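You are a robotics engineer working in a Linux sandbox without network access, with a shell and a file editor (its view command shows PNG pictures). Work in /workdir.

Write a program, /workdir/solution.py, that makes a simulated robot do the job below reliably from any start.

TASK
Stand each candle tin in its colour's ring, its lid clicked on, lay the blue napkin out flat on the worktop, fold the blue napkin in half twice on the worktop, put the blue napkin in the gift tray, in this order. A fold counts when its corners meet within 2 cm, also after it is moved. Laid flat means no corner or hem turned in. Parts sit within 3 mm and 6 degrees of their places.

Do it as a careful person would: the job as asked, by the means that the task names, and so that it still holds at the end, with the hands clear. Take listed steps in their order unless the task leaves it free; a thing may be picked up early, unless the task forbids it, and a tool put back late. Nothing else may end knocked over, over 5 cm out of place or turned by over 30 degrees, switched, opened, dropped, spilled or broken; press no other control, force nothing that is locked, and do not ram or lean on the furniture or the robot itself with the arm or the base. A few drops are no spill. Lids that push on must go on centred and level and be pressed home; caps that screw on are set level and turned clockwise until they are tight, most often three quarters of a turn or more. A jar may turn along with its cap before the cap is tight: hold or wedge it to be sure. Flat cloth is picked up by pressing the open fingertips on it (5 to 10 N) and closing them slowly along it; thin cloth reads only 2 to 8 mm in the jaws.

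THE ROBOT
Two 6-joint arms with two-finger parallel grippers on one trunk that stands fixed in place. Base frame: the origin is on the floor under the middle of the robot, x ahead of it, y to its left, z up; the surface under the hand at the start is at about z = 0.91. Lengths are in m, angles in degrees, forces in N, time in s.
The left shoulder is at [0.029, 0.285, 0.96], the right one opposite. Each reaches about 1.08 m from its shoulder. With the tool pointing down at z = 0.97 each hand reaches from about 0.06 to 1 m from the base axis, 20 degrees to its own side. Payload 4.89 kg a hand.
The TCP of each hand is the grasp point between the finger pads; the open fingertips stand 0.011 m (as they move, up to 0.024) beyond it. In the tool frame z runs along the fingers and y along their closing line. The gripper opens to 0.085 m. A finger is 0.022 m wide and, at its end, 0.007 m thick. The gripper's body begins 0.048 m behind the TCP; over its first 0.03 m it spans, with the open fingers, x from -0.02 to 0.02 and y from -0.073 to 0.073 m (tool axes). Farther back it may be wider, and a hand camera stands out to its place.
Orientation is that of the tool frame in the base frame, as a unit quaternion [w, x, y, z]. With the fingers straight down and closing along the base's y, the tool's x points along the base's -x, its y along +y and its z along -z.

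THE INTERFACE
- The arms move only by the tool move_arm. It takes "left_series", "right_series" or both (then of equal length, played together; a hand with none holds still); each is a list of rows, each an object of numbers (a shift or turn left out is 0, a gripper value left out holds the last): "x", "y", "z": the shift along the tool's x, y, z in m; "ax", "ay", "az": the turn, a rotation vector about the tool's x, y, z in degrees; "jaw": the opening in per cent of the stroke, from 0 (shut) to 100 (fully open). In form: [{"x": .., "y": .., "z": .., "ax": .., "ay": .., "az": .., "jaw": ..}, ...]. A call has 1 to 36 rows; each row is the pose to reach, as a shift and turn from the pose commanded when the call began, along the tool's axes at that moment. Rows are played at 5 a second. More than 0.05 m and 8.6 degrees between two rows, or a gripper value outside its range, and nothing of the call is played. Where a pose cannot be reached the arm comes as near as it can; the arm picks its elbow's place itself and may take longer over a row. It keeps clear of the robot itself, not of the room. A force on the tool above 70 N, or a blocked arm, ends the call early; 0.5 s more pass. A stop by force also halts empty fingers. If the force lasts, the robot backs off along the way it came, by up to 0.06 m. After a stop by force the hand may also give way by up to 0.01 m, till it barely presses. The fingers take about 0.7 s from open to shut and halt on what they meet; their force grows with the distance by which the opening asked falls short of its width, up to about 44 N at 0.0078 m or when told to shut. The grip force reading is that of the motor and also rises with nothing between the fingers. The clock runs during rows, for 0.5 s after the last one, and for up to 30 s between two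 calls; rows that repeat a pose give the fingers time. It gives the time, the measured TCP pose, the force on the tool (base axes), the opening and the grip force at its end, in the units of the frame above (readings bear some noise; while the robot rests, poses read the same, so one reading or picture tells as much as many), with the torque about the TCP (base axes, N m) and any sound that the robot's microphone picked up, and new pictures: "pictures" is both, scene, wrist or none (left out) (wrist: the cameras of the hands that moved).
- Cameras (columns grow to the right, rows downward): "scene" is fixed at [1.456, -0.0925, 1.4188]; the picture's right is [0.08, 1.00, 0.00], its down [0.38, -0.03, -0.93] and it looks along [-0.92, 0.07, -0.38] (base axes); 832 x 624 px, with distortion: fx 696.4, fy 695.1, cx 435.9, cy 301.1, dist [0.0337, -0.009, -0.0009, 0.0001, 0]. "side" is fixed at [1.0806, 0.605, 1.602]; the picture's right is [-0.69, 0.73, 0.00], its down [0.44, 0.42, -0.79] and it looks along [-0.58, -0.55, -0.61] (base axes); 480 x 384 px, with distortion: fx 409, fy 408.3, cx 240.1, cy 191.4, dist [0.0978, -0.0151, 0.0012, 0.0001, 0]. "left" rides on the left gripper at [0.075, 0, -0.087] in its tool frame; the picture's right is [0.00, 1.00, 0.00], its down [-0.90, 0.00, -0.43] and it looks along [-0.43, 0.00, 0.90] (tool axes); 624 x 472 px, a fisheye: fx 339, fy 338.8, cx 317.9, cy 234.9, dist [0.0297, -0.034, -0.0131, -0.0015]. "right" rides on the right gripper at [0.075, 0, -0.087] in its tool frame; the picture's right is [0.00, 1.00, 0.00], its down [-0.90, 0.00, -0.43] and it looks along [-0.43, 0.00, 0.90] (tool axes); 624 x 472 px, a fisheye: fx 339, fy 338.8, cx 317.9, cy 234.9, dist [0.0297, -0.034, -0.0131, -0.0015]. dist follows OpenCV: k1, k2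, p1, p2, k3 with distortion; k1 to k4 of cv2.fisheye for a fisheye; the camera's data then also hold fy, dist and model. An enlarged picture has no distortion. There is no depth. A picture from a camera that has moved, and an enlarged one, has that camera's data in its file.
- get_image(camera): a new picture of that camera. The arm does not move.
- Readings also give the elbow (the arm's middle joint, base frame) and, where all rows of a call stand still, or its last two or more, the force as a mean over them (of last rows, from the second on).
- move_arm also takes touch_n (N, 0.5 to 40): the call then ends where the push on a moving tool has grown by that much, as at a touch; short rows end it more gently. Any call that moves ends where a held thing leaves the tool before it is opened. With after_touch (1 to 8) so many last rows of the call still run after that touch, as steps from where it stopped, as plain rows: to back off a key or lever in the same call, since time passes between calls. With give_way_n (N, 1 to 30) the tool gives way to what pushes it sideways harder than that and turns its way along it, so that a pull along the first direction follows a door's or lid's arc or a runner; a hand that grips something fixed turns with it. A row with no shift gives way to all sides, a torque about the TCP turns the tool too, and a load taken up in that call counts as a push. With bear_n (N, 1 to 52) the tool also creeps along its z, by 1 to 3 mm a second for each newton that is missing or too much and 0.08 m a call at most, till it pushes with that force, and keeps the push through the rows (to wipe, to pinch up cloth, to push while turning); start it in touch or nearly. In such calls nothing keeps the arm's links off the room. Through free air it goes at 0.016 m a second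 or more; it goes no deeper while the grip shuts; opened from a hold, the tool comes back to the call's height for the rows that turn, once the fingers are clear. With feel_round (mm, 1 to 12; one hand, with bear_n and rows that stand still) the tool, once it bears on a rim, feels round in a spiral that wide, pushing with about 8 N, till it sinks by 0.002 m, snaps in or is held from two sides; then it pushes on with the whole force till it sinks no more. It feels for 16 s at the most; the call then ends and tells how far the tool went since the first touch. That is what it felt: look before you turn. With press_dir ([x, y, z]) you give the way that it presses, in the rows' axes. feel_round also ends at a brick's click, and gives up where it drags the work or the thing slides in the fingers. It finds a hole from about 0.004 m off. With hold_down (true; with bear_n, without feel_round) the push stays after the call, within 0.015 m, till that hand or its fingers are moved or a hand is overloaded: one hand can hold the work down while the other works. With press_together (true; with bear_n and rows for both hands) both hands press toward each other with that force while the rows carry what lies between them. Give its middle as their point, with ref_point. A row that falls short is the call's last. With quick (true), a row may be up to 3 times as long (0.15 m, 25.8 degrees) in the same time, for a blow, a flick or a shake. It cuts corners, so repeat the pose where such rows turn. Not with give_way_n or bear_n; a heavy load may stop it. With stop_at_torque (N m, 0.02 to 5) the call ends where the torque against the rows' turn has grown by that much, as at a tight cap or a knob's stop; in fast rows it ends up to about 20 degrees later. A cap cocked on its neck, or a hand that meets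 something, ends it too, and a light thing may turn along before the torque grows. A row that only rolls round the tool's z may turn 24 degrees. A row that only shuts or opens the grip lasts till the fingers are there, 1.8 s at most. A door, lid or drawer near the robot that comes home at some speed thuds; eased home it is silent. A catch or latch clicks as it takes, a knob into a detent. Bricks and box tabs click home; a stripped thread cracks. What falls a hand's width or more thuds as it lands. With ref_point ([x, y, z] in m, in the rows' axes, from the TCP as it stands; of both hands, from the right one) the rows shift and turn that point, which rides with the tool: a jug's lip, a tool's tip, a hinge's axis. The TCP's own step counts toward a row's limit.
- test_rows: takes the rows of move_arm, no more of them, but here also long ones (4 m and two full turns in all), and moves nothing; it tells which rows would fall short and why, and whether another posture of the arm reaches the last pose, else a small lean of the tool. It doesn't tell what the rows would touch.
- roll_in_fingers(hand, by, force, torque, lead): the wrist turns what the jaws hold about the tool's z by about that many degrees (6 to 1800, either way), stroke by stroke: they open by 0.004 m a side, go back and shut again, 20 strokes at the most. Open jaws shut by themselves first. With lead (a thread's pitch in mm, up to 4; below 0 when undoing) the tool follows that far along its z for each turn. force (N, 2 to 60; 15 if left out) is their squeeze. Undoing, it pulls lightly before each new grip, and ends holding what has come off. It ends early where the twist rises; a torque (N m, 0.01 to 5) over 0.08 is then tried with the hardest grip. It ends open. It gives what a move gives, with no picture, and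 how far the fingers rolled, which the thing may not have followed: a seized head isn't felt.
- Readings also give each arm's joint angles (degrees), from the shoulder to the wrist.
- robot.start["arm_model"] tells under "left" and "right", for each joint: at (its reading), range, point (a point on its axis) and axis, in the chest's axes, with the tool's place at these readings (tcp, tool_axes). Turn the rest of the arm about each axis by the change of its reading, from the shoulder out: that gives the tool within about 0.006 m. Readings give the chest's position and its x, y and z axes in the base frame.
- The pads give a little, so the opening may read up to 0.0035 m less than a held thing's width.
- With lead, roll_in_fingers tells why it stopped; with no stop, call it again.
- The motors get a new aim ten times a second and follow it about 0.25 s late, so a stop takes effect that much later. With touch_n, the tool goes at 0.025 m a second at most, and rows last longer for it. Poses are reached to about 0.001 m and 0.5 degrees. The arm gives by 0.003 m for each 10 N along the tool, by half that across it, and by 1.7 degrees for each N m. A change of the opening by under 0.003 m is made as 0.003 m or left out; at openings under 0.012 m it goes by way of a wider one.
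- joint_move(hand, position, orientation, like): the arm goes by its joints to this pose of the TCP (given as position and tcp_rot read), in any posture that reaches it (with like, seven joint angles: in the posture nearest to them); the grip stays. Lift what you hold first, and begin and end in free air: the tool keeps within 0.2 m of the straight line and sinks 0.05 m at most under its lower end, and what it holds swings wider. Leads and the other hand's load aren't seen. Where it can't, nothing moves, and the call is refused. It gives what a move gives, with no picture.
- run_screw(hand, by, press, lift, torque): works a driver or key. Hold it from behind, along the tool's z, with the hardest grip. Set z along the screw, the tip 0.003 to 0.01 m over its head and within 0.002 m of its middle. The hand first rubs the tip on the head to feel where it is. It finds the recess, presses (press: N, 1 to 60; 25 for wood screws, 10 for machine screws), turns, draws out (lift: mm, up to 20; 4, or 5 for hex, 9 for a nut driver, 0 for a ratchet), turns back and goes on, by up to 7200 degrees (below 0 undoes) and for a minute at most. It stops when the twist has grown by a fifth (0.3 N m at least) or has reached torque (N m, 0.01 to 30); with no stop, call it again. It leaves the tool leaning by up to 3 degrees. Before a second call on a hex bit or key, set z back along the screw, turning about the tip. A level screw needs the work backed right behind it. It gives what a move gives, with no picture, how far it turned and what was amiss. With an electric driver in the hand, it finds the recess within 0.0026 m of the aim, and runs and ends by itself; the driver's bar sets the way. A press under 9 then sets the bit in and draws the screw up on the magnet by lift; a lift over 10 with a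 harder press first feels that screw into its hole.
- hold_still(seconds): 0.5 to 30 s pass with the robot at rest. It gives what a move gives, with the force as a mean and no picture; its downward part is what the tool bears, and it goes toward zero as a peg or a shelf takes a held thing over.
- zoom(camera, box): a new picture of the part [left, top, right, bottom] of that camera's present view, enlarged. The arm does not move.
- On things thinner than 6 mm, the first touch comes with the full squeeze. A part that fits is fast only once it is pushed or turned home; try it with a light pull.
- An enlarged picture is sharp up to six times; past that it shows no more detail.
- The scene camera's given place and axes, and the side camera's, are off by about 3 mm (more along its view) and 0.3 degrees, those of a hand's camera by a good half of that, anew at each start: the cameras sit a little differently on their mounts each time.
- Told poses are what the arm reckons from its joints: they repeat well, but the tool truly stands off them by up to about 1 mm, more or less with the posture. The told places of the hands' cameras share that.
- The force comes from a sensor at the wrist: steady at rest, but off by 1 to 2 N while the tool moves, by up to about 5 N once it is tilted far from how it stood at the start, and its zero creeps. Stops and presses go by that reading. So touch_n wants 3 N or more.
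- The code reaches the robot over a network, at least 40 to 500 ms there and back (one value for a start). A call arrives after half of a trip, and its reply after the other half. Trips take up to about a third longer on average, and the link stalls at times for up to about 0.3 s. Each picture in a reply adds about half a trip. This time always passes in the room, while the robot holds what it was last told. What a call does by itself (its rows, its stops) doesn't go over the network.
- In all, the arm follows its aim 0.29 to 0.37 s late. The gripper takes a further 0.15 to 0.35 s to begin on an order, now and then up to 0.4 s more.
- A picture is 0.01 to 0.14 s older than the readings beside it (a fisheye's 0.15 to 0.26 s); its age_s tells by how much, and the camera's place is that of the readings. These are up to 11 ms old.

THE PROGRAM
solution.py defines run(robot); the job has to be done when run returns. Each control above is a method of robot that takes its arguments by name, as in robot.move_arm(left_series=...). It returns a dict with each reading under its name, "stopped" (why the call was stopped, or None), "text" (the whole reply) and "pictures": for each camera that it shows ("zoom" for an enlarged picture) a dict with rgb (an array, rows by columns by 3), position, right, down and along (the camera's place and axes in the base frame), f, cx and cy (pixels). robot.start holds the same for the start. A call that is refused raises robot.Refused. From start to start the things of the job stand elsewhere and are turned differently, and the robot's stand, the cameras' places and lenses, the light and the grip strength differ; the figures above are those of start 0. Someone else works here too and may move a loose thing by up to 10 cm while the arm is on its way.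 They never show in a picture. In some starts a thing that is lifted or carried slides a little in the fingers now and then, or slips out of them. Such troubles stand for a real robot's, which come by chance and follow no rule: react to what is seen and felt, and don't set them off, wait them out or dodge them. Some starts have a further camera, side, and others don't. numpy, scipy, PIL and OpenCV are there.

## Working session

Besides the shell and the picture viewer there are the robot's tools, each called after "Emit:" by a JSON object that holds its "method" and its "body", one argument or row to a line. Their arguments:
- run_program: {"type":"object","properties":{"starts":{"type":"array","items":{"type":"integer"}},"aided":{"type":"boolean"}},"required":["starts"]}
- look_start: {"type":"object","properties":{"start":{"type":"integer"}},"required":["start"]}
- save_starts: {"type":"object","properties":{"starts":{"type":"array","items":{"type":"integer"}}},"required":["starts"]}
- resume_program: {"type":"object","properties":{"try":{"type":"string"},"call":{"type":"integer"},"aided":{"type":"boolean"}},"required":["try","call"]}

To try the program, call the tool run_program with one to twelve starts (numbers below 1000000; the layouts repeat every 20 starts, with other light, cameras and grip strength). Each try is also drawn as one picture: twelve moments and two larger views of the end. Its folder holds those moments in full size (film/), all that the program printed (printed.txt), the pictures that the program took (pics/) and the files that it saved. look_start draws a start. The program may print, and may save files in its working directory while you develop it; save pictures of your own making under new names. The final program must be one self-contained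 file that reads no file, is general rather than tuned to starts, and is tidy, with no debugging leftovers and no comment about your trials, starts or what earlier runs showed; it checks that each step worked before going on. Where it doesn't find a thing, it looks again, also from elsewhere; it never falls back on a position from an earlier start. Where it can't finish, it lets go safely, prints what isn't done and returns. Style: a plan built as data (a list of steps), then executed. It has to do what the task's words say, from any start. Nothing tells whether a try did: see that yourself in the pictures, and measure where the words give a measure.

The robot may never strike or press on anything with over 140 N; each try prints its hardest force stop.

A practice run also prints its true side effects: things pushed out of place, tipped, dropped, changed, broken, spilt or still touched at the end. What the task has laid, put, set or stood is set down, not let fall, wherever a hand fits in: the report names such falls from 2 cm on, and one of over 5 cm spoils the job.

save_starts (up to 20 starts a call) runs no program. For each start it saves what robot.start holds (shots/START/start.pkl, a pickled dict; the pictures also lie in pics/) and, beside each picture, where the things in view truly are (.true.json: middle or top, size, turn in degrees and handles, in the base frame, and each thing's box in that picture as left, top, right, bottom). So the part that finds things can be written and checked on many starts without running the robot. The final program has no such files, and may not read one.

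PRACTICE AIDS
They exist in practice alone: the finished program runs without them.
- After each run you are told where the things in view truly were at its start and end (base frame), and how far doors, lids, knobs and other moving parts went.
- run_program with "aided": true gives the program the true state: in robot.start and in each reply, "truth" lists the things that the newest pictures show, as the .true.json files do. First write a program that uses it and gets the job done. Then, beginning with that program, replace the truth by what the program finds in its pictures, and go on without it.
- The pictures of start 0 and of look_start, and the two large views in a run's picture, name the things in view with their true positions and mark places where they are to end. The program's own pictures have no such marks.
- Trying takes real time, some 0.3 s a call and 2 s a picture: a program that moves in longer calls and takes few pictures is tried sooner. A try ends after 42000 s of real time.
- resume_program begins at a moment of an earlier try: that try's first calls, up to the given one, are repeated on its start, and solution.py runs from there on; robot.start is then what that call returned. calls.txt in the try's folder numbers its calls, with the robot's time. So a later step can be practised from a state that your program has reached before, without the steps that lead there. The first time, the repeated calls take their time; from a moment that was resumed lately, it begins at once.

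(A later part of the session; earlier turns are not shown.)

```bash
cd /workdir && cat src/a_head.py src/b_see.py src/c_find.py
```

```text
"""Pack the gift tray: tins into their rings, lids on, napkin flattened, folded twice and put in."""
import itertools
from collections import namedtuple

import cv2
import numpy as np
from scipy import ndimage, optimize
from scipy.spatial.transform import Rotation

TABLE = 0.91
HANDS = ('left', 'right')
SIDE = {'left': 1, 'right': -1}

# A round thing: its height, its outer radius, and its visible edges as (radius, depth under its top).
Shape = namedtuple('Shape', 'height radius edges')
TIN = Shape(0.034, 0.025, ((0.0241, 0.0), (0.0250, 0.0)))
LID = Shape(0.012, 0.028, ((0.0261, 0.0), (0.0275, 0.0013)))
RING = Shape(0.008, 0.030, ((0.0298, 0.0), (0.0272, 0.0), (0.0259, 0.008)))
COLOURS = {'teal': (-0.6, 0.0), 'orange': (0.2, -0.8), 'purple': (0.2, 0.6), 'pink': (0.2, 0.1)}  # as tints
NAPKIN = 0.29  # its side
STRIPE = 0.007  # width of its white stripes; one of them runs along an edge

# The gift tray, from the middle of its four rings.
SLOTS = np.array([[-0.048, -0.037], [-0.048, 0.037], [0.048, -0.037], [0.048, 0.037]])
NAPKIN_BED = np.array([0.0, -0.173])
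TRAY_HALF = 0.103
TRAY_FLOOR = TABLE + 0.005
RING_TOP = TRAY_FLOOR + RING.height
TIN_TOP = TRAY_FLOOR + TIN.height
LID_TOP = TIN_TOP + 0.002


class Trouble(Exception):
    """A step did not work out."""


class Rumpled(Trouble):
    """The napkin is out of shape and has to be laid flat again."""


def unit(v):
    v = np.asarray(v, float)
    return v / np.linalg.norm(v)


def apart(a, b):
    """Distance on the worktop."""
    return float(np.hypot(a[0] - b[0], a[1] - b[1]))


def at(xy, z):
    return np.array([xy[0], xy[1], z], float)


def heading(v):
    return float(np.degrees(np.arctan2(v[1], v[0])))


def turned(v, degrees):
    c, s = np.cos(np.radians(degrees)), np.sin(np.radians(degrees))
    return np.asarray(v, float) @ np.array([[c, s], [-s, c]])


# ---------------------------------------------------------------- pictures

def project(pic, points):
    """Pixel coordinates of base-frame points."""
    d = np.asarray(points, float) - pic['position']
    x, y, z = d @ pic['right'], d @ pic['down'], d @ pic['along']
    if pic.get('model') == 'fisheye':
        k, r = pic['dist'], np.maximum(np.hypot(x, y), 1e-9)
        t = np.minimum(np.arctan2(r, z), 1.25)
        scale = t * (1 + k[0] * t ** 2 + k[1] * t ** 4 + k[2] * t ** 6 + k[3] * t ** 8) / r
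    else:
        scale = 1 / np.maximum(z, 1e-6)
    return np.stack([pic['f'] * x * scale + pic['cx'], pic.get('fy', pic['f']) * y * scale + pic['cy']], -1)


def sample(pic, image, points):
    """Values of an image of this picture's size at a two-dimensional array of base-frame points."""
    uv = project(pic, points).astype(np.float32)
    return cv2.remap(image, uv[..., 0], uv[..., 1], cv2.INTER_LINEAR, borderMode=cv2.BORDER_REPLICATE)


class TopView:
    """A picture redrawn on a level plane; rows run along x and columns along y."""

    def __init__(self, pic, centre, half, z, step=0.001):
        self.step = step
        self.origin = np.asarray(centre[:2], float) - half
        n = np.round(2 * np.broadcast_to(half, 2) / step).astype(int) + 1
        self.xy = self.origin + step * np.stack(np.mgrid[:n[0], :n[1]], -1)
        points = np.dstack([self.xy, np.full(n, z)])
        self.rgb = sample(pic, pic['rgb'], points).astype(np.float32)
        uv = project(pic, points)
        size = np.array(pic['rgb'].shape[1::-1])
        self.seen = np.all((uv > 1) & (uv < size - 2), -1)

    def pixel(self, xy):
        return (np.asarray(xy, float) - self.origin) / self.step

    def value(self, image, xy):
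        return ndimage.map_coordinates(image, np.moveaxis(self.pixel(xy), -1, 0), order=1, mode='nearest')

    def roundness(self, radius):
        """For each pixel, how much of a circle of this radius about it lies along an edge (0 to 1)."""
        tone = cv2.GaussianBlur(np.log(self.rgb + 20), (0, 0), 0.001 / self.step)
        gx, gy = (g * (0.001 / self.step) for g in np.gradient(tone, axis=(0, 1)))
        xx, xy, yy = (gx * gx).sum(-1), (gx * gy).sum(-1), (gy * gy).sum(-1)
        weight = self.seen / (xx + yy + 0.025 ** 2)
        total = np.zeros(xx.shape, np.float32)
        angles = np.linspace(0, 2 * np.pi, 36, endpoint=False)
        for a in angles:
            along = ((xx - yy) * np.cos(2 * a) + 2 * xy * np.sin(2 * a)) * weight
            shift = np.float32([[1, 0, -radius * np.sin(a) / self.step], [0, 1, -radius * np.cos(a) / self.step]])
            total += cv2.warpAffine(along.astype(np.float32), shift, total.shape[::-1])
        return total / len(angles)

    def colours(self, xy, inner, outer):
        r = np.linalg.norm(self.xy - xy[:2], axis=-1)
        return self.rgb[(r >= inner) & (r <= outer)]


def fit_circle(pic, guess, shape, reach=0.007, depth=0.008, hinge=None):
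    """Fit a round thing near the guess. Gives the middle of its top (the height follows from its size),
    its tilt about the hinge axis in degrees, and how clearly it stands out (0 to 1)."""
    angles = np.linspace(0, 2 * np.pi, 72, endpoint=False)
    spokes = np.stack([np.cos(angles), np.sin(angles), 0 * angles], -1)
    rim = np.concatenate([spokes * r - [0, 0, drop] for r, drop in shape.edges])
    out = np.tile(spokes, (len(shape.edges), 1))
    ray = guess - pic['position']
    axes = np.array([[1, 0, 0], [0, 1, 0], ray / ray[2]])
    tone = np.log(pic['rgb'].astype(np.float32) + 20)

    def scorer(width):
        soft = cv2.GaussianBlur(tone, (0, 0), max(0.7 * width * pic['f'] / np.linalg.norm(ray), 0.5))

        def score(shifts, tilt=0.0):
            lean = Rotation.identity() if hinge is None else Rotation.from_rotvec(hinge * tilt, degrees=True)
            points = (guess + np.atleast_2d(shifts) @ axes)[:, None] + lean.apply(rim)
            jump = sample(pic, soft, points + out * width) - sample(pic, soft, points - out * width)
            jump = np.linalg.norm(jump, axis=-1)
            return (jump / (jump + 0.15)).mean(-1)
        return score

    def grid(side, high, step):
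        xy, z = np.arange(-side, side + 1e-9, step), np.arange(-high, high + 1e-9, 3 * step)
        return np.array(list(itertools.product(xy, xy, z)))

    coarse, fine = scorer(0.0007), scorer(0.00025)
    wide, close = grid(reach, depth, 0.0007), grid(0.001, 0.006, 0.00025)
    fits = []
    for tilt in (0,) if hinge is None else range(-12, 13, 3):
        shifts = wide[np.argmax(coarse(wide, tilt))] + close
        first = np.append(shifts[np.argmax(fine(shifts, tilt))] * 1000, tilt)
        simplex = first + np.vstack([np.zeros(4), np.diag([0.2, 0.2, 0.6, 1.0])])
        fits.append(optimize.minimize(lambda v: -fine(v[:3] / 1000, v[3])[0], first, method='Nelder-Mead',
                                      options=dict(initial_simplex=simplex, xatol=0.05, fatol=1e-4)))
    best = min(fits, key=lambda fit: fit.fun)
    shift, tilt = best.x[:3] / 1000, 0.0 if hinge is None else best.x[3]
    beside = np.median(fine(shift + 0.0035 * spokes[::6], tilt))
    return guess + shift @ axes, tilt, float(1 - beside / max(-best.fun, 1e-6))


# ---------------------------------------------------------------- finding things

def tint(pixels):
    """Log ratios red/green and blue/green: they do not depend on how bright the light is."""
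    r, g, b = np.median(pixels, 0) + 1
    return np.log([r / g, b / g])


def colour_of(shade):
    """Name of a tint; pink, grey and white are too alike to tell one by one and all count as pale."""
    red, blue = shade
    return 'teal' if red < -0.12 else 'purple' if blue > 0.18 else 'orange' if blue < -0.52 else 'pale'


def find_discs(pic, centre, half):
    """The tins and lids in view, each placed as it would be at the height of a tin and of a lid."""
    z = TABLE + (TIN.height + LID.height) / 2
    view = TopView(pic, centre, half, z)
    score = np.maximum(view.roundness(0.025), view.roundness(0.0265))
    grey = np.log(view.rgb.mean(-1) + 20)
    pattern = np.abs(cv2.GaussianBlur(grey, (0, 0), 1.5) - cv2.GaussianBlur(grey, (0, 0), 4))
    discs = []
    for i, j in sorted(np.argwhere((score > 0.5) & (score == ndimage.maximum_filter(score, 9))),
                       key=lambda ij: -score[tuple(ij)]):
        xy = view.xy[i, j]
        plain = np.median(pattern[np.linalg.norm(view.xy - xy, axis=-1) < 0.016]) < 0.02
        if plain and all(apart(xy, other.seen) > 0.04 for other in discs):
            discs.append(Disc(at(xy, z), pic['position'], tint(view.colours(xy, 0.005, 0.018)), score[i, j]))
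    return discs


class Disc(namedtuple('Disc', 'seen eye shade score')):
    """A round top along the line of sight from the eye through the point where it was seen."""

    def top(self, shape):
        ray = self.seen - self.eye
        return self.eye + ray * (TABLE + shape.height - self.eye[2]) / ray[2]


def find_slots(pic, centre, half, filled, turn):
    """Middle and turn of the pattern of four rings; filled tells which of them hold a tin."""
    views = [TopView(pic, centre, half, z) for z in (RING_TOP, TIN_TOP)]
    maps = [(views[0].roundness(0.030) + views[0].roundness(0.026)) / 2, views[1].roundness(0.026)]
    maps = [ndimage.maximum_filter(m, 3) for m in maps]
    xy, best = views[0].xy[::2, ::2], (0.0, None, None)
    for angle in turn + np.arange(-30, 31, 1.5):
        score = np.mean([views[0].value(maps[full], xy + slot) for full, slot in zip(filled, turned(SLOTS, angle))], 0)
        if score.max() > best[0]:
            best = (score.max(), xy.reshape(-1, 2)[score.argmax()], angle)
    return best[1:] if best[0] > 0.45 else None


def ring_colours(pic, places):
    """The colour of each ring, as the sharing out of the four colours that fits best."""
    shades = np.array([tint(TopView(pic, xy, 0.04, RING_TOP, 0.0005).colours(xy, 0.027, 0.0293)) for xy in places])
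    return max(itertools.permutations(COLOURS), key=lambda order: np.sum(shades * [COLOURS[c] for c in order]))


def find_edge(pic, beyond):
    """x of the worktop's front edge: the longest sharp line across, short of the given point."""
    view = TopView(pic, beyond - [0.05, 0], (0.07, 0.12), TABLE)
    tone = cv2.GaussianBlur(np.log(view.rgb + 20), (0, 0), 1)
    jump = np.median(np.linalg.norm(np.gradient(tone, axis=0), axis=-1) * view.seen, axis=1)
    lines = np.flatnonzero((jump > 0.5 * jump.max()) & (jump == ndimage.maximum_filter1d(jump, 7)))
    return view.xy[lines[-1], 0, 0]


def morphed(view, mask, operation, size):
    n = 2 * int(size / view.step / 2) + 1
    return cv2.morphologyEx(mask, operation, cv2.getStructuringElement(cv2.MORPH_ELLIPSE, (n, n)), borderValue=0)


def blue(view):
    """Mask of the napkin's blue in a top view, with the white stripes between filled in."""
    r, g, b = np.moveaxis(cv2.GaussianBlur(view.rgb, (0, 0), 0.001 / view.step), -1, 0)
    mask = (((b - r) / (b + r + 10) > 0.06) & (b > 1.02 * g) & (g > r) & view.seen).astype(np.uint8)
    patches, _ = ndimage.label(morphed(view, mask, cv2.MORPH_OPEN, 0.003))
    speck = np.bincount(patches.ravel())[patches] * view.step ** 2 < 0.008 ** 2
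    return morphed(view, ((patches > 0) & ~speck).astype(np.uint8), cv2.MORPH_CLOSE, 0.015)


def outline(view, mask):
    """Anticlockwise outline of the largest patch of the mask, or None if it is too small for the napkin."""
    contours, _ = cv2.findContours(mask, cv2.RETR_EXTERNAL, cv2.CHAIN_APPROX_NONE)
    largest = max(contours, key=cv2.contourArea, default=None)
    if largest is None or cv2.contourArea(largest) * view.step ** 2 < 0.006:
        return None
    points = view.xy[largest[:, 0, 1], largest[:, 0, 0]]
    return points if cv2.contourArea(points.astype(np.float32), True) > 0 else points[::-1]


def stripe_field(view, mask):
    """For each pixel the way that the stripes run nearby, as a complex number with twice their angle."""
    tone = cv2.GaussianBlur(np.log((view.rgb[..., 0] + 10) / (view.rgb[..., 2] + 10)), (0, 0), 0.001 / view.step)
    gx, gy = np.gradient(tone)
    inside = cv2.distanceTransform(mask, cv2.DIST_L2, 3) * view.step > 0.004
    across = (gx + 1j * gy) ** 2 * inside
    sigma = 0.008 / view.step
    return -ndimage.gaussian_filter(across, sigma) / (ndimage.gaussian_filter(np.abs(across), sigma) + 1e-12)


# A corner of the napkin, with the ways along its hem and into the cloth.
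Corner = namedtuple('Corner', 'xy along inward')


def find_hem(view, mask, facing):
    """The two ends of the longest stretch of the outline that the stripes run into.
    Of two such stretches, the one facing the given way is preferred."""
    points = outline(view, morphed(view, mask, cv2.MORPH_CLOSE, 0.06))
    arc = np.append(0, np.cumsum(np.linalg.norm(np.diff(points, axis=0), axis=1)))
    steps = np.arange(0, arc[-1], 0.002)
    line = np.interp(steps, arc, points @ [1, 1j])
    n, field = len(line), stripe_field(view, mask)

    def chord(back, on):
        way = np.roll(line, -on) - np.roll(line, back)
        return way / np.abs(way)

    def plane(z):
        return np.stack([z.real, z.imag], -1)

    inward = 1j * chord(3, 3)
    stripes = view.value(field, plane(line + 0.008 * inward))
    crossing = np.append(0, np.cumsum(np.tile((stripes * inward.conj() ** 2).real, 3))) * 0.002
    bend = np.minimum(np.angle(chord(0, 15) / chord(15, 0)), 1.7)
    first, length = np.mgrid[n:2 * n, 35:min(150, int(0.42 * n))]
    last = first + length
    beside = crossing[first] - crossing[first - 15] + crossing[last + 15] - crossing[last]
    score = crossing[last] - crossing[first] - beside + 0.03 * (bend[first % n] + bend[last % n]) + 0.0007 * length
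    score += 0.25 * (1j * (line[first % n] - line[last % n]) * complex(*facing).conjugate()).real
    corners = []
    for i, way in ((first.flat[score.argmax()] % n, 1), (last.flat[score.argmax()] % n, -1)):
        ahead, behind = chord(0, 12)[i], -chord(12, 0)[i]
        middle = ahead * np.exp(0.5j * (np.angle(behind / ahead) % (2 * np.pi)))
        near = line[np.arange(i - 6, i + 7) % n]
        tip = near[np.argmin((near / middle).real)]
        corners.append(Corner(*map(plane, (tip, middle * 1j ** (-way / 2), middle * 1j ** (way / 2)))))
    return corners


def sharp_corner(points, before, corner, after):
    """Where the two edges of the outline that run up to a corner would meet."""
    normals, offsets = [], []
    for neighbour in (before, after):
        way = unit(neighbour - corner + 1e-9)
        run, aside = (points - corner) @ way, (points - corner) @ turned(way, 90)
        edge = points[(run > 0.025) & (run < 0.08) & (np.abs(aside) < 0.025)]
        if len(edge) < 10:
            return corner
        normals.append(np.linalg.svd(edge - edge.mean(0))[2][1])
        offsets.append(normals[-1] @ edge.mean(0))
    meeting = np.linalg.lstsq(normals, offsets, rcond=None)[0]
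    return meeting if apart(meeting, corner) < 0.035 else corner


class Cloth:
    """The napkin as seen from above. Its corners are in the order near left, near right, far right, far left."""

    def __init__(self, view, mask, points):
        self.view, self.mask, self.points = view, mask, points
        box = cv2.boxPoints(cv2.minAreaRect(points.astype(np.float32) * 1000)) / 1000
        self.centre = box.mean(0).astype(float)
        self.turn = (heading(box[1] - box[0]) + 45) % 90 - 45
        signs = np.array([[-1, 1], [-1, -1], [1, -1], [1, 1]])
        rough = points[np.argmax(turned(points, -self.turn) @ signs.T, axis=0)]
        self.corners = np.array([sharp_corner(points, rough[k - 1], rough[k], rough[k - 3]) for k in range(4)])
        self.sides = np.linalg.norm(np.roll(self.corners, -1, axis=0) - self.corners, axis=1)
        self.area = cv2.contourArea(points.astype(np.float32))
        self.heart = view.xy.reshape(-1, 2)[cv2.distanceTransform(mask, cv2.DIST_L2, 3).argmax()]  # well within it
        self.blunt = np.array([apart(self.nearest(corner), corner) for corner in self.corners])
        quad = self.corners.astype(np.float32)
        self.bulge = max(abs(cv2.pointPolygonTest(quad, tuple(map(float, p)), True)) for p in points[::3])

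    def nearest(self, xy):
        """The point of the outline next to xy."""
        return self.points[np.argmin(np.linalg.norm(self.points - xy, axis=1))]

    def middle_of(self, side):
        """The middle of the side that runs from this corner to the next."""
        return self.nearest((self.corners[side] + self.corners[side - 3]) / 2)

    def whiteness(self, side):
        """How much less yellow a narrow band just outside this side is than the worktop farther out."""
        a, b = self.corners[side], self.corners[side - 3]
        out = turned(unit(b - a), -90)
        reach, along = (self.points - a) @ out, (self.points - a) @ unit(b - a) / apart(a, b)
        edge = self.points[(np.abs(reach) < 0.02) & (np.abs(along - 0.5) < 0.4)]
        tone = np.log((self.view.rgb[..., 2] + 10) / (self.view.rgb[..., 0] + 10))
        near, far = (np.median(self.view.value(tone, edge[:, None] + np.linspace(*band, 3)[:, None] * out))
                     for band in ((0.0045, 0.0065), (0.011, 0.015)))
        return near - far


def find_end(pic, guess):
    """The left corner and the turn of the end of the doubled napkin that lies near the guess, or None."""
    view = TopView(pic, guess + [0.01, 0], (0.04, 0.13), TABLE + 0.002)
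    mask = blue(view)
    if mask.sum() * view.step ** 2 < 0.003:
        return None
    turn = np.degrees(np.angle(-np.sum(stripe_field(view, mask) * mask))) / 2
    points = turned(view.xy[mask > 0], -turn)
    corner = np.percentile(points[:, 0], 1), np.percentile(points[:, 1], 99.5)
    return turned(corner, turn), turn
```

```bash
cd /workdir && cat src/d_arms.py src/e_bench.py
```

```text
# ---------------------------------------------------------------- arms and cameras

DOWN = Rotation.from_quat([0, 1, 0, 0])
STROKE = 0.085
STRAIGHT = 0.81  # the most that upper arm and forearm may span


def pose(xyz, yaw=0.0, lean=(0.0, 0.0)):
    """A tool pose: the TCP, the turn about the upright, and the lean about base x and y, in degrees."""
    return np.array([*xyz, yaw, *lean], float)


def attitude(p):
    return Rotation.from_rotvec([p[4], p[5], 0], degrees=True) * Rotation.from_euler('z', p[3], degrees=True) * DOWN


def posed(xyz, rotation, near):
    """The pose with this attitude, its turn about the upright taken next to near."""
    turn = rotation * DOWN.inv()
    yaw = np.degrees(2 * np.arctan2(*turn.as_quat()[2:]))
    lean = (turn * Rotation.from_euler('z', -yaw, degrees=True)).as_rotvec(degrees=True)
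    return pose(xyz, (yaw - near + 180) % 360 - 180 + near, lean[:2])


def shifted(p, x=0.0, y=0.0, z=0.0):
    return p + [x, y, z, 0, 0, 0]


def raised(p, z):
    return shifted(p, z=z - p[2])


def fingertips(width):
    """How far the fingertips stand beyond the TCP at this opening."""
    return 0.011 + 0.057 * (np.sqrt(1 - (width / 0.114 - 0.087) ** 2) - 0.755)


def span(hand, p):
    """Distance from the shoulder joint to the wrist joint at this pose."""
    along = attitude(p).apply([0, 0, 1.0])
    wrist = p[:3] - 0.242 * along - [0.06, 0.42 * SIDE[hand], 0.96]
    swing = np.arctan2(wrist[1], wrist[0]) + SIDE[hand] * np.arcsin(0.134 / np.hypot(wrist[0], wrist[1]))
    ahead, across = np.array([[np.cos(swing), np.sin(swing), 0], [-np.sin(swing), np.cos(swing), 0]])
    wrist = wrist - 0.1 * unit(np.cross(along, across))
    return np.hypot(wrist @ ahead, wrist[2])


def reaches(hand, *poses, spare=0.0):
    return all(span(hand, p) < STRAIGHT - spare for p in poses)


def by_tips(tips, width, yaw, lean=(0.0, 0.0), splay=0.0):
    """The pose that has the point midway between the fingertips at tips.
    Splay tilts the hand toward its camera and leaves the pads in their planes."""
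    p = posed(tips, attitude(pose(tips, yaw, lean)) * Rotation.from_euler('y', -splay, degrees=True), yaw)
    return shifted(p, *-attitude(p).apply([0, 0, fingertips(width)]))


def within_reach(hand, p):
    """The pose, leaning away from the shoulder as far as it has to for the arm to get there."""
    outward = unit(p[:2] - [0.06, 0.42 * SIDE[hand]])
    leaning = (p + [0, 0, 0, 0, outward[1] * lean, -outward[0] * lean] for lean in range(0, 46, 3))
    return next((q for q in leaning if reaches(hand, q)), p)


class Arms:
    """Moves the arms through poses in the base frame and keeps track of the poses last commanded."""

    def __init__(self, robot):
        self.robot = robot
        self.state = dict(robot.start)
        self.clicks = 0  # how many have been heard
        self.aim = {hand: pose((0, 0, 0)) for hand in HANDS}
        self.aim = {hand: self.measured(hand) for hand in HANDS}

    def measured(self, hand):
        w, x, y, z = self.state[hand + '_tcp_rot']
        return posed(self.state[hand + '_position'], Rotation.from_quat([x, y, z, w]), self.aim[hand][3])

    def width(self, hand):
        return self.state[hand + '_width']

    def force(self, hand):
        return np.array(self.state[hand + '_contact_force'], float)

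    def _play(self, paths, options):
        """One call of move_arm; paths gives each hand's (pose, opening) for every row."""
        series = {}
        for hand, path in paths.items():
            back = attitude(self.aim[hand]).inv()
            series[hand + '_series'] = rows = []
            for p, width in path:
                values = [*back.apply(p[:3] - self.aim[hand][:3]), *(back * attitude(p)).as_rotvec(degrees=True)]
                rows.append(dict(zip(('x', 'y', 'z', 'ax', 'ay', 'az'), map(float, values))))
                if width is not None:
                    rows[-1]['jaw'] = float(np.clip(100 * width / STROKE, 0, 100))
        reply = self.robot.move_arm(**series, **options)
        self.state.update(reply)
        self.clicks += any('heard' in line and ('snap' in line or 'click' in line) for line in reply['text'].split('\n'))
        for hand, path in paths.items():
            now, meant = self.measured(hand), path[-1][0]
            if 'feel_round' not in options:
                turn, give = attitude(now), [0.00015, 0.00015, 0.00045 if 'bear_n' in options else 0.0003]
                now[:3] -= turn.apply(turn.inv().apply(self.force(hand)) * give)
            if reply['stopped'] or 'bear_n' in options or np.linalg.norm((now - meant)[:3]) > 0.004:
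                self.aim[hand] = now
            elif not np.allclose(meant, self.aim[hand]):
                self.aim[hand] = (now + meant) / 2
        return reply

    def short(self, goals):
        return any(np.linalg.norm((self.aim[hand] - goal)[:3]) > 0.01 for hand, goal in goals.items())

    def play(self, paths, **options):
        """Plays the rows in as few calls as may be, and gives the last reply."""
        count, first = max(map(len, paths.values())), 0
        paths = {hand: path + path[-1:] * (count - len(path)) for hand, path in paths.items()}
        while True:
            last = min(first + 36, count)
            while any(np.abs(p - self.aim[hand])[3:].sum() > 170 for hand in paths for p, _ in paths[hand][first:last]):
                last -= 1
            reply = self._play({hand: path[first:last] for hand, path in paths.items()}, options)
            if reply['stopped'] or last == count or self.short({h: path[last - 1][0] for h, path in paths.items()}):
                return reply
            first = last

    def move(self, goals, step=0.045, width=None, rest=0, **options):
        """Takes each hand of goals through its pose or list of poses, in step with the other."""
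        goals = {hand: np.atleast_2d(way) for hand, way in goals.items()}
        now = {hand: self.aim[hand] for hand in goals}
        paths = {hand: [] for hand in goals}
        for leg in range(max(map(len, goals.values()))):
            moves = {hand: way[min(leg, len(way) - 1)] - now[hand] for hand, way in goals.items()}
            rows = int(max(max(np.linalg.norm(m[:3]) / step, (abs(m[3]) + np.hypot(*m[4:])) / 8)
                           for m in moves.values())) + 1
            for hand, m in moves.items():
                paths[hand] += [(now[hand] + m * (row + 1) / rows, width) for row in range(rows)]
                now[hand] = now[hand] + m
        return self.play({hand: path + path[-1:] * rest for hand, path in paths.items()}, **options)

    def go(self, goals, **options):
        """A move that nothing should stop."""
        reply = self.move(goals, **options)
        if reply['stopped']:
            raise Trouble(reply['stopped'].split(';')[0])
        if self.short({hand: np.atleast_2d(way)[-1] for hand, way in goals.items()}):
            raise Trouble('the arm did not get there')
        return reply

    def grip(self, hands, width, rows=3):
        return self.play({hand: [(self.aim[hand], width)] * rows for hand in hands})

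    def bear(self, hand, force, rows=4, **options):
        return self.play({hand: [(self.aim[hand], None)] * rows}, bear_n=force, **options)


class Eyes:
    """The hand cameras. Their pictures are given with the camera's place as calibrated."""

    def __init__(self, robot, arms):
        self.robot, self.arms = robot, arms
        self.error = {hand: np.zeros(3) for hand in HANDS}
        self.mount, self.sight, self.lens = {}, {}, {}
        for hand in HANDS:
            pic, p = self._as_arrays(robot.start['pictures'][hand]), arms.measured(hand)
            back = attitude(p).inv()
            self.mount[hand] = back.apply(pic['position'] - p[:3])
            self.sight[hand] = back.apply(unit(pic['along'] - 0.28 * pic['down']))  # middle of the view above the fingers
            self.lens[hand] = dict(pic, **{axis: back.apply(pic[axis]) for axis in ('right', 'down', 'along')})

    @staticmethod
    def _as_arrays(pic):
        return dict(pic, **{key: np.array(pic[key], float) for key in ('position', 'right', 'down', 'along')})

    def _corrected(self, hand, pic):
        pic = self._as_arrays(pic)
        pic['position'] += attitude(self.arms.measured(hand)).apply(self.error[hand])
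        return pic

    def picture(self, hand):
        return self._corrected(hand, self.robot.get_image(camera=hand)['pictures'][hand])

    def close_up(self, hand, point, half=0.045):
        """An enlarged picture of what lies within half of the point."""
        p, lens = self.arms.measured(hand), self.lens[hand]
        local = attitude(p).inv().apply(point - p[:3])
        size = np.array(lens['rgb'].shape[1::-1])
        r = min(half * lens['f'] / np.linalg.norm(local - self.mount[hand]), size[1] / 2 - 1)
        middle = np.clip(project(dict(lens, position=self.mount[hand]), local), r, size - r)
        box = [int(v) for v in (*(middle - r), *(middle + r))]
        return self._corrected(hand, self.robot.zoom(camera=hand, box=box)['pictures']['zoom'])

    def over(self, hand, xy, z, yaw):
        """The pose at TCP height z that has the camera straight over xy."""
        return pose(at(xy - attitude(pose((0, 0, 0), yaw)).apply(self.mount[hand])[:2], z), yaw)

    def viewpoint(self, hand, xy, height):
        """A pose within reach from which the camera, this high over the worktop, has xy in the middle of its view."""
        outward = unit(np.asarray(xy) - [0.06, 0.42 * SIDE[hand]])
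        for lean in range(0, 50, 5):
            p = pose((0, 0, 0), 0, (outward[1] * lean, -outward[0] * lean))
            ray = attitude(p).apply(self.sight[hand])
            p[:3] = at(xy, TABLE) + ray * height / ray[2] - attitude(p).apply(self.mount[hand])
            if reaches(hand, p, spare=0.01):
                break
        return p


# ---------------------------------------------------------------- the bench

SAFE = 1.03  # TCP height at which empty fingers pass over everything in the work area


class Bench:
    """The robot, and what is known about the things on the worktop."""

    def __init__(self, robot):
        self.arms = Arms(robot)
        self.eyes = Eyes(robot, self.arms)
        self.tray, self.tray_turn = None, 0.0
        self.middle = None  # of the free part of the worktop, across
        self.edge = None  # x of the worktop's front edge
        self.ring_colours = ()
        self.filled = [False] * len(SLOTS)
        self.discs = []
        self.napkin = np.zeros((0, 2))
        self.cloth = None
        self.white_far = True  # whether the white edge is at the far end of the doubled napkin
        self.wiped = []  # the corners that have been wiped since it was last shaken out
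        self.misses = 0  # pinches in a row that did not take the hem
        self.hem_faces = (0, 0)  # the way that the napkin's loose hem was left, if known

    def slots(self):
        return self.tray + turned(SLOTS, self.tray_turn)

    def travel(self, hand, goal, **options):
        """Takes an empty hand to the goal over the top of things, the other hand out of its way."""
        other = HANDS[hand == 'left']
        ways = {hand: goal}
        if SIDE[other] * (self.arms.aim[other][1] - goal[1]) < 0.4:
            y = SIDE[other] * max(SIDE[other] * goal[1] + 0.42, 0.35)
            ways[other] = pose((0.5, np.clip(y, -0.7, 0.7), 1.15))
        rising = {h: within_reach(h, raised(self.arms.aim[h], SAFE)) for h in ways if self.arms.aim[h][2] < SAFE - 0.025}
        if rising:
            self.arms.go(rising)
        self.arms.go(ways, rest=1, **options)

    def look_down(self, hand, xy, height):
        self.travel(hand, self.eyes.viewpoint(hand, xy, height), width=STROKE)
        return self.eyes.picture(hand)

    def survey_tray(self):
        """Finds the tray's rings, looking from further places if need be."""
        first = np.array([0.6, 0.45]) if self.tray is None else self.tray
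        for offset in ((0, 0), (0, -0.2), (0.12, 0.15), (-0.12, 0)):
            pic = self.look_down('left', first + offset, 0.42)
            found = find_slots(pic, first + offset, 0.26, self.filled, self.tray_turn)
            if found:
                self.tray, self.tray_turn = found
                return pic
        raise Trouble('the gift tray is not to be seen')

    def survey_discs(self, wanted):
        """Finds the loose tins and lids, from one place after another till wanted(discs) picks one."""
        x, y = self.edge + 0.17, self.middle
        places = (('right', (x, y - 0.3)), ('left', (x, y + 0.2)), ('right', (x + 0.08, y - 0.1)),
                  ('right', (x, y - 0.5)), ('left', self.tray))
        self.discs = []
        for hand, xy in places:
            pic = self.look_down(hand, xy, 0.43)
            for disc in find_discs(pic, xy, (0.25, 0.36)):
                spot = disc.top(TIN)
                in_place = any(full and apart(spot, slot) < 0.02 for full, slot in zip(self.filled, self.slots()))
                on_bench = self.edge < spot[0] < self.edge + 0.42 and y - 0.7 < spot[1] < self.tray[1] + 0.1
                empty_ring = any(apart(disc.top(LID), slot) < 0.008 for slot in self.slots())
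                known = any(apart(spot, other.top(TIN)) < 0.035 for other in self.discs)
                if on_bench and not (in_place or empty_ring or known):
                    self.discs.append(disc)
            view = TopView(pic, (x, y), 0.3, TABLE + 0.015, 0.002)
            cloth = outline(view, blue(view))
            if cloth is not None and abs(cloth[:, 1].mean() - xy[1]) < 0.4:
                self.napkin = cloth[::3]
            disc = wanted(self.discs)
            if disc:
                return disc
        raise Trouble('it is not to be seen')

    def room(self, points):
        """Free distance on the worktop round each point, up to the nearest tin, lid, napkin or tray."""
        points = np.atleast_2d(points)[:, :2]
        local = np.abs(turned(points - self.tray, -self.tray_turn) - [0, -0.097])
        gaps = [np.linalg.norm(np.maximum(local - [TRAY_HALF, 0.176], 0), axis=1)]
        gaps += [np.linalg.norm(points - disc.seen[:2], axis=1) - LID.radius for disc in self.discs]
        if len(self.napkin):
            hull = cv2.convexHull(self.napkin.astype(np.float32))
            gaps.append([-cv2.pointPolygonTest(hull, tuple(map(float, p)), True) for p in points])
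        return np.min(gaps, axis=0)

    def measure(self, hand, guess, shape, **options):
        """Top of the round thing near the guess, or None if there is none."""
        top, _, clarity = fit_circle(self.eyes.close_up(hand, guess), guess, shape, **options)
        return top if clarity > 0.4 else None

    def calibrate(self, hand, top, shape, yaws):
        """Finds the error in the camera's stated place from two opposite views of one round thing."""
        seen, turns = [], []
        for yaw in yaws:
            self.travel(hand, self.eyes.over(hand, top[:2], SAFE, yaw))
            seen.append(self.measure(hand, top, shape, reach=0.014, depth=0.012))
            turns.append(attitude(self.arms.measured(hand)).as_matrix()[:2, :2])
            if seen[-1] is None:
                raise Trouble('the thing to calibrate on has gone')
        error = np.append(np.linalg.solve(turns[0] - turns[1], (seen[1] - seen[0])[:2]), np.mean(seen, 0)[2] - top[2])
        if np.linalg.norm(error) > 0.012:
            raise Trouble('the two views disagree')
        self.eyes.error[hand] += error


def get_bearings(bench):
    """Finds the tray, the colours of its rings and the worktop's edge, and calibrates the left camera."""
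    bench.survey_tray()
    bench.calibrate('left', at(bench.slots()[0], RING_TOP), RING, (-90, 90))
    pic = bench.look_down('left', bench.tray, 0.24)
    found = find_slots(pic, bench.tray, 0.09, bench.filled, bench.tray_turn)
    if not found:
        raise Trouble('the gift tray has moved')
    bench.tray, bench.tray_turn = found
    tops = [fit_circle(pic, at(xy, RING_TOP), RING, depth=0.002)[0] for xy in bench.slots()]
    bench.ring_colours = ring_colours(pic, [top[:2] for top in tops])
    bench.middle = bench.tray[1] - 0.47
    beyond = np.array([bench.tray[0] - TRAY_HALF, bench.middle + 0.05])
    bench.edge = find_edge(bench.look_down('left', beyond + [0.06, 0], 0.4), beyond)


def calibrate_right(bench):
    def turns(disc):
        return [bench.eyes.over('right', disc.top(TIN)[:2], SAFE, yaw) for yaw in (-90, 90)]

    def tin_within_reach(discs):
        return min((d for d in discs if colour_of(d.shade) != 'pale'), default=None,
                   key=lambda d: max(span('right', p) for p in turns(d)))

    bench.calibrate('right', bench.survey_discs(tin_within_reach).top(TIN), TIN, (-90, 90))
```

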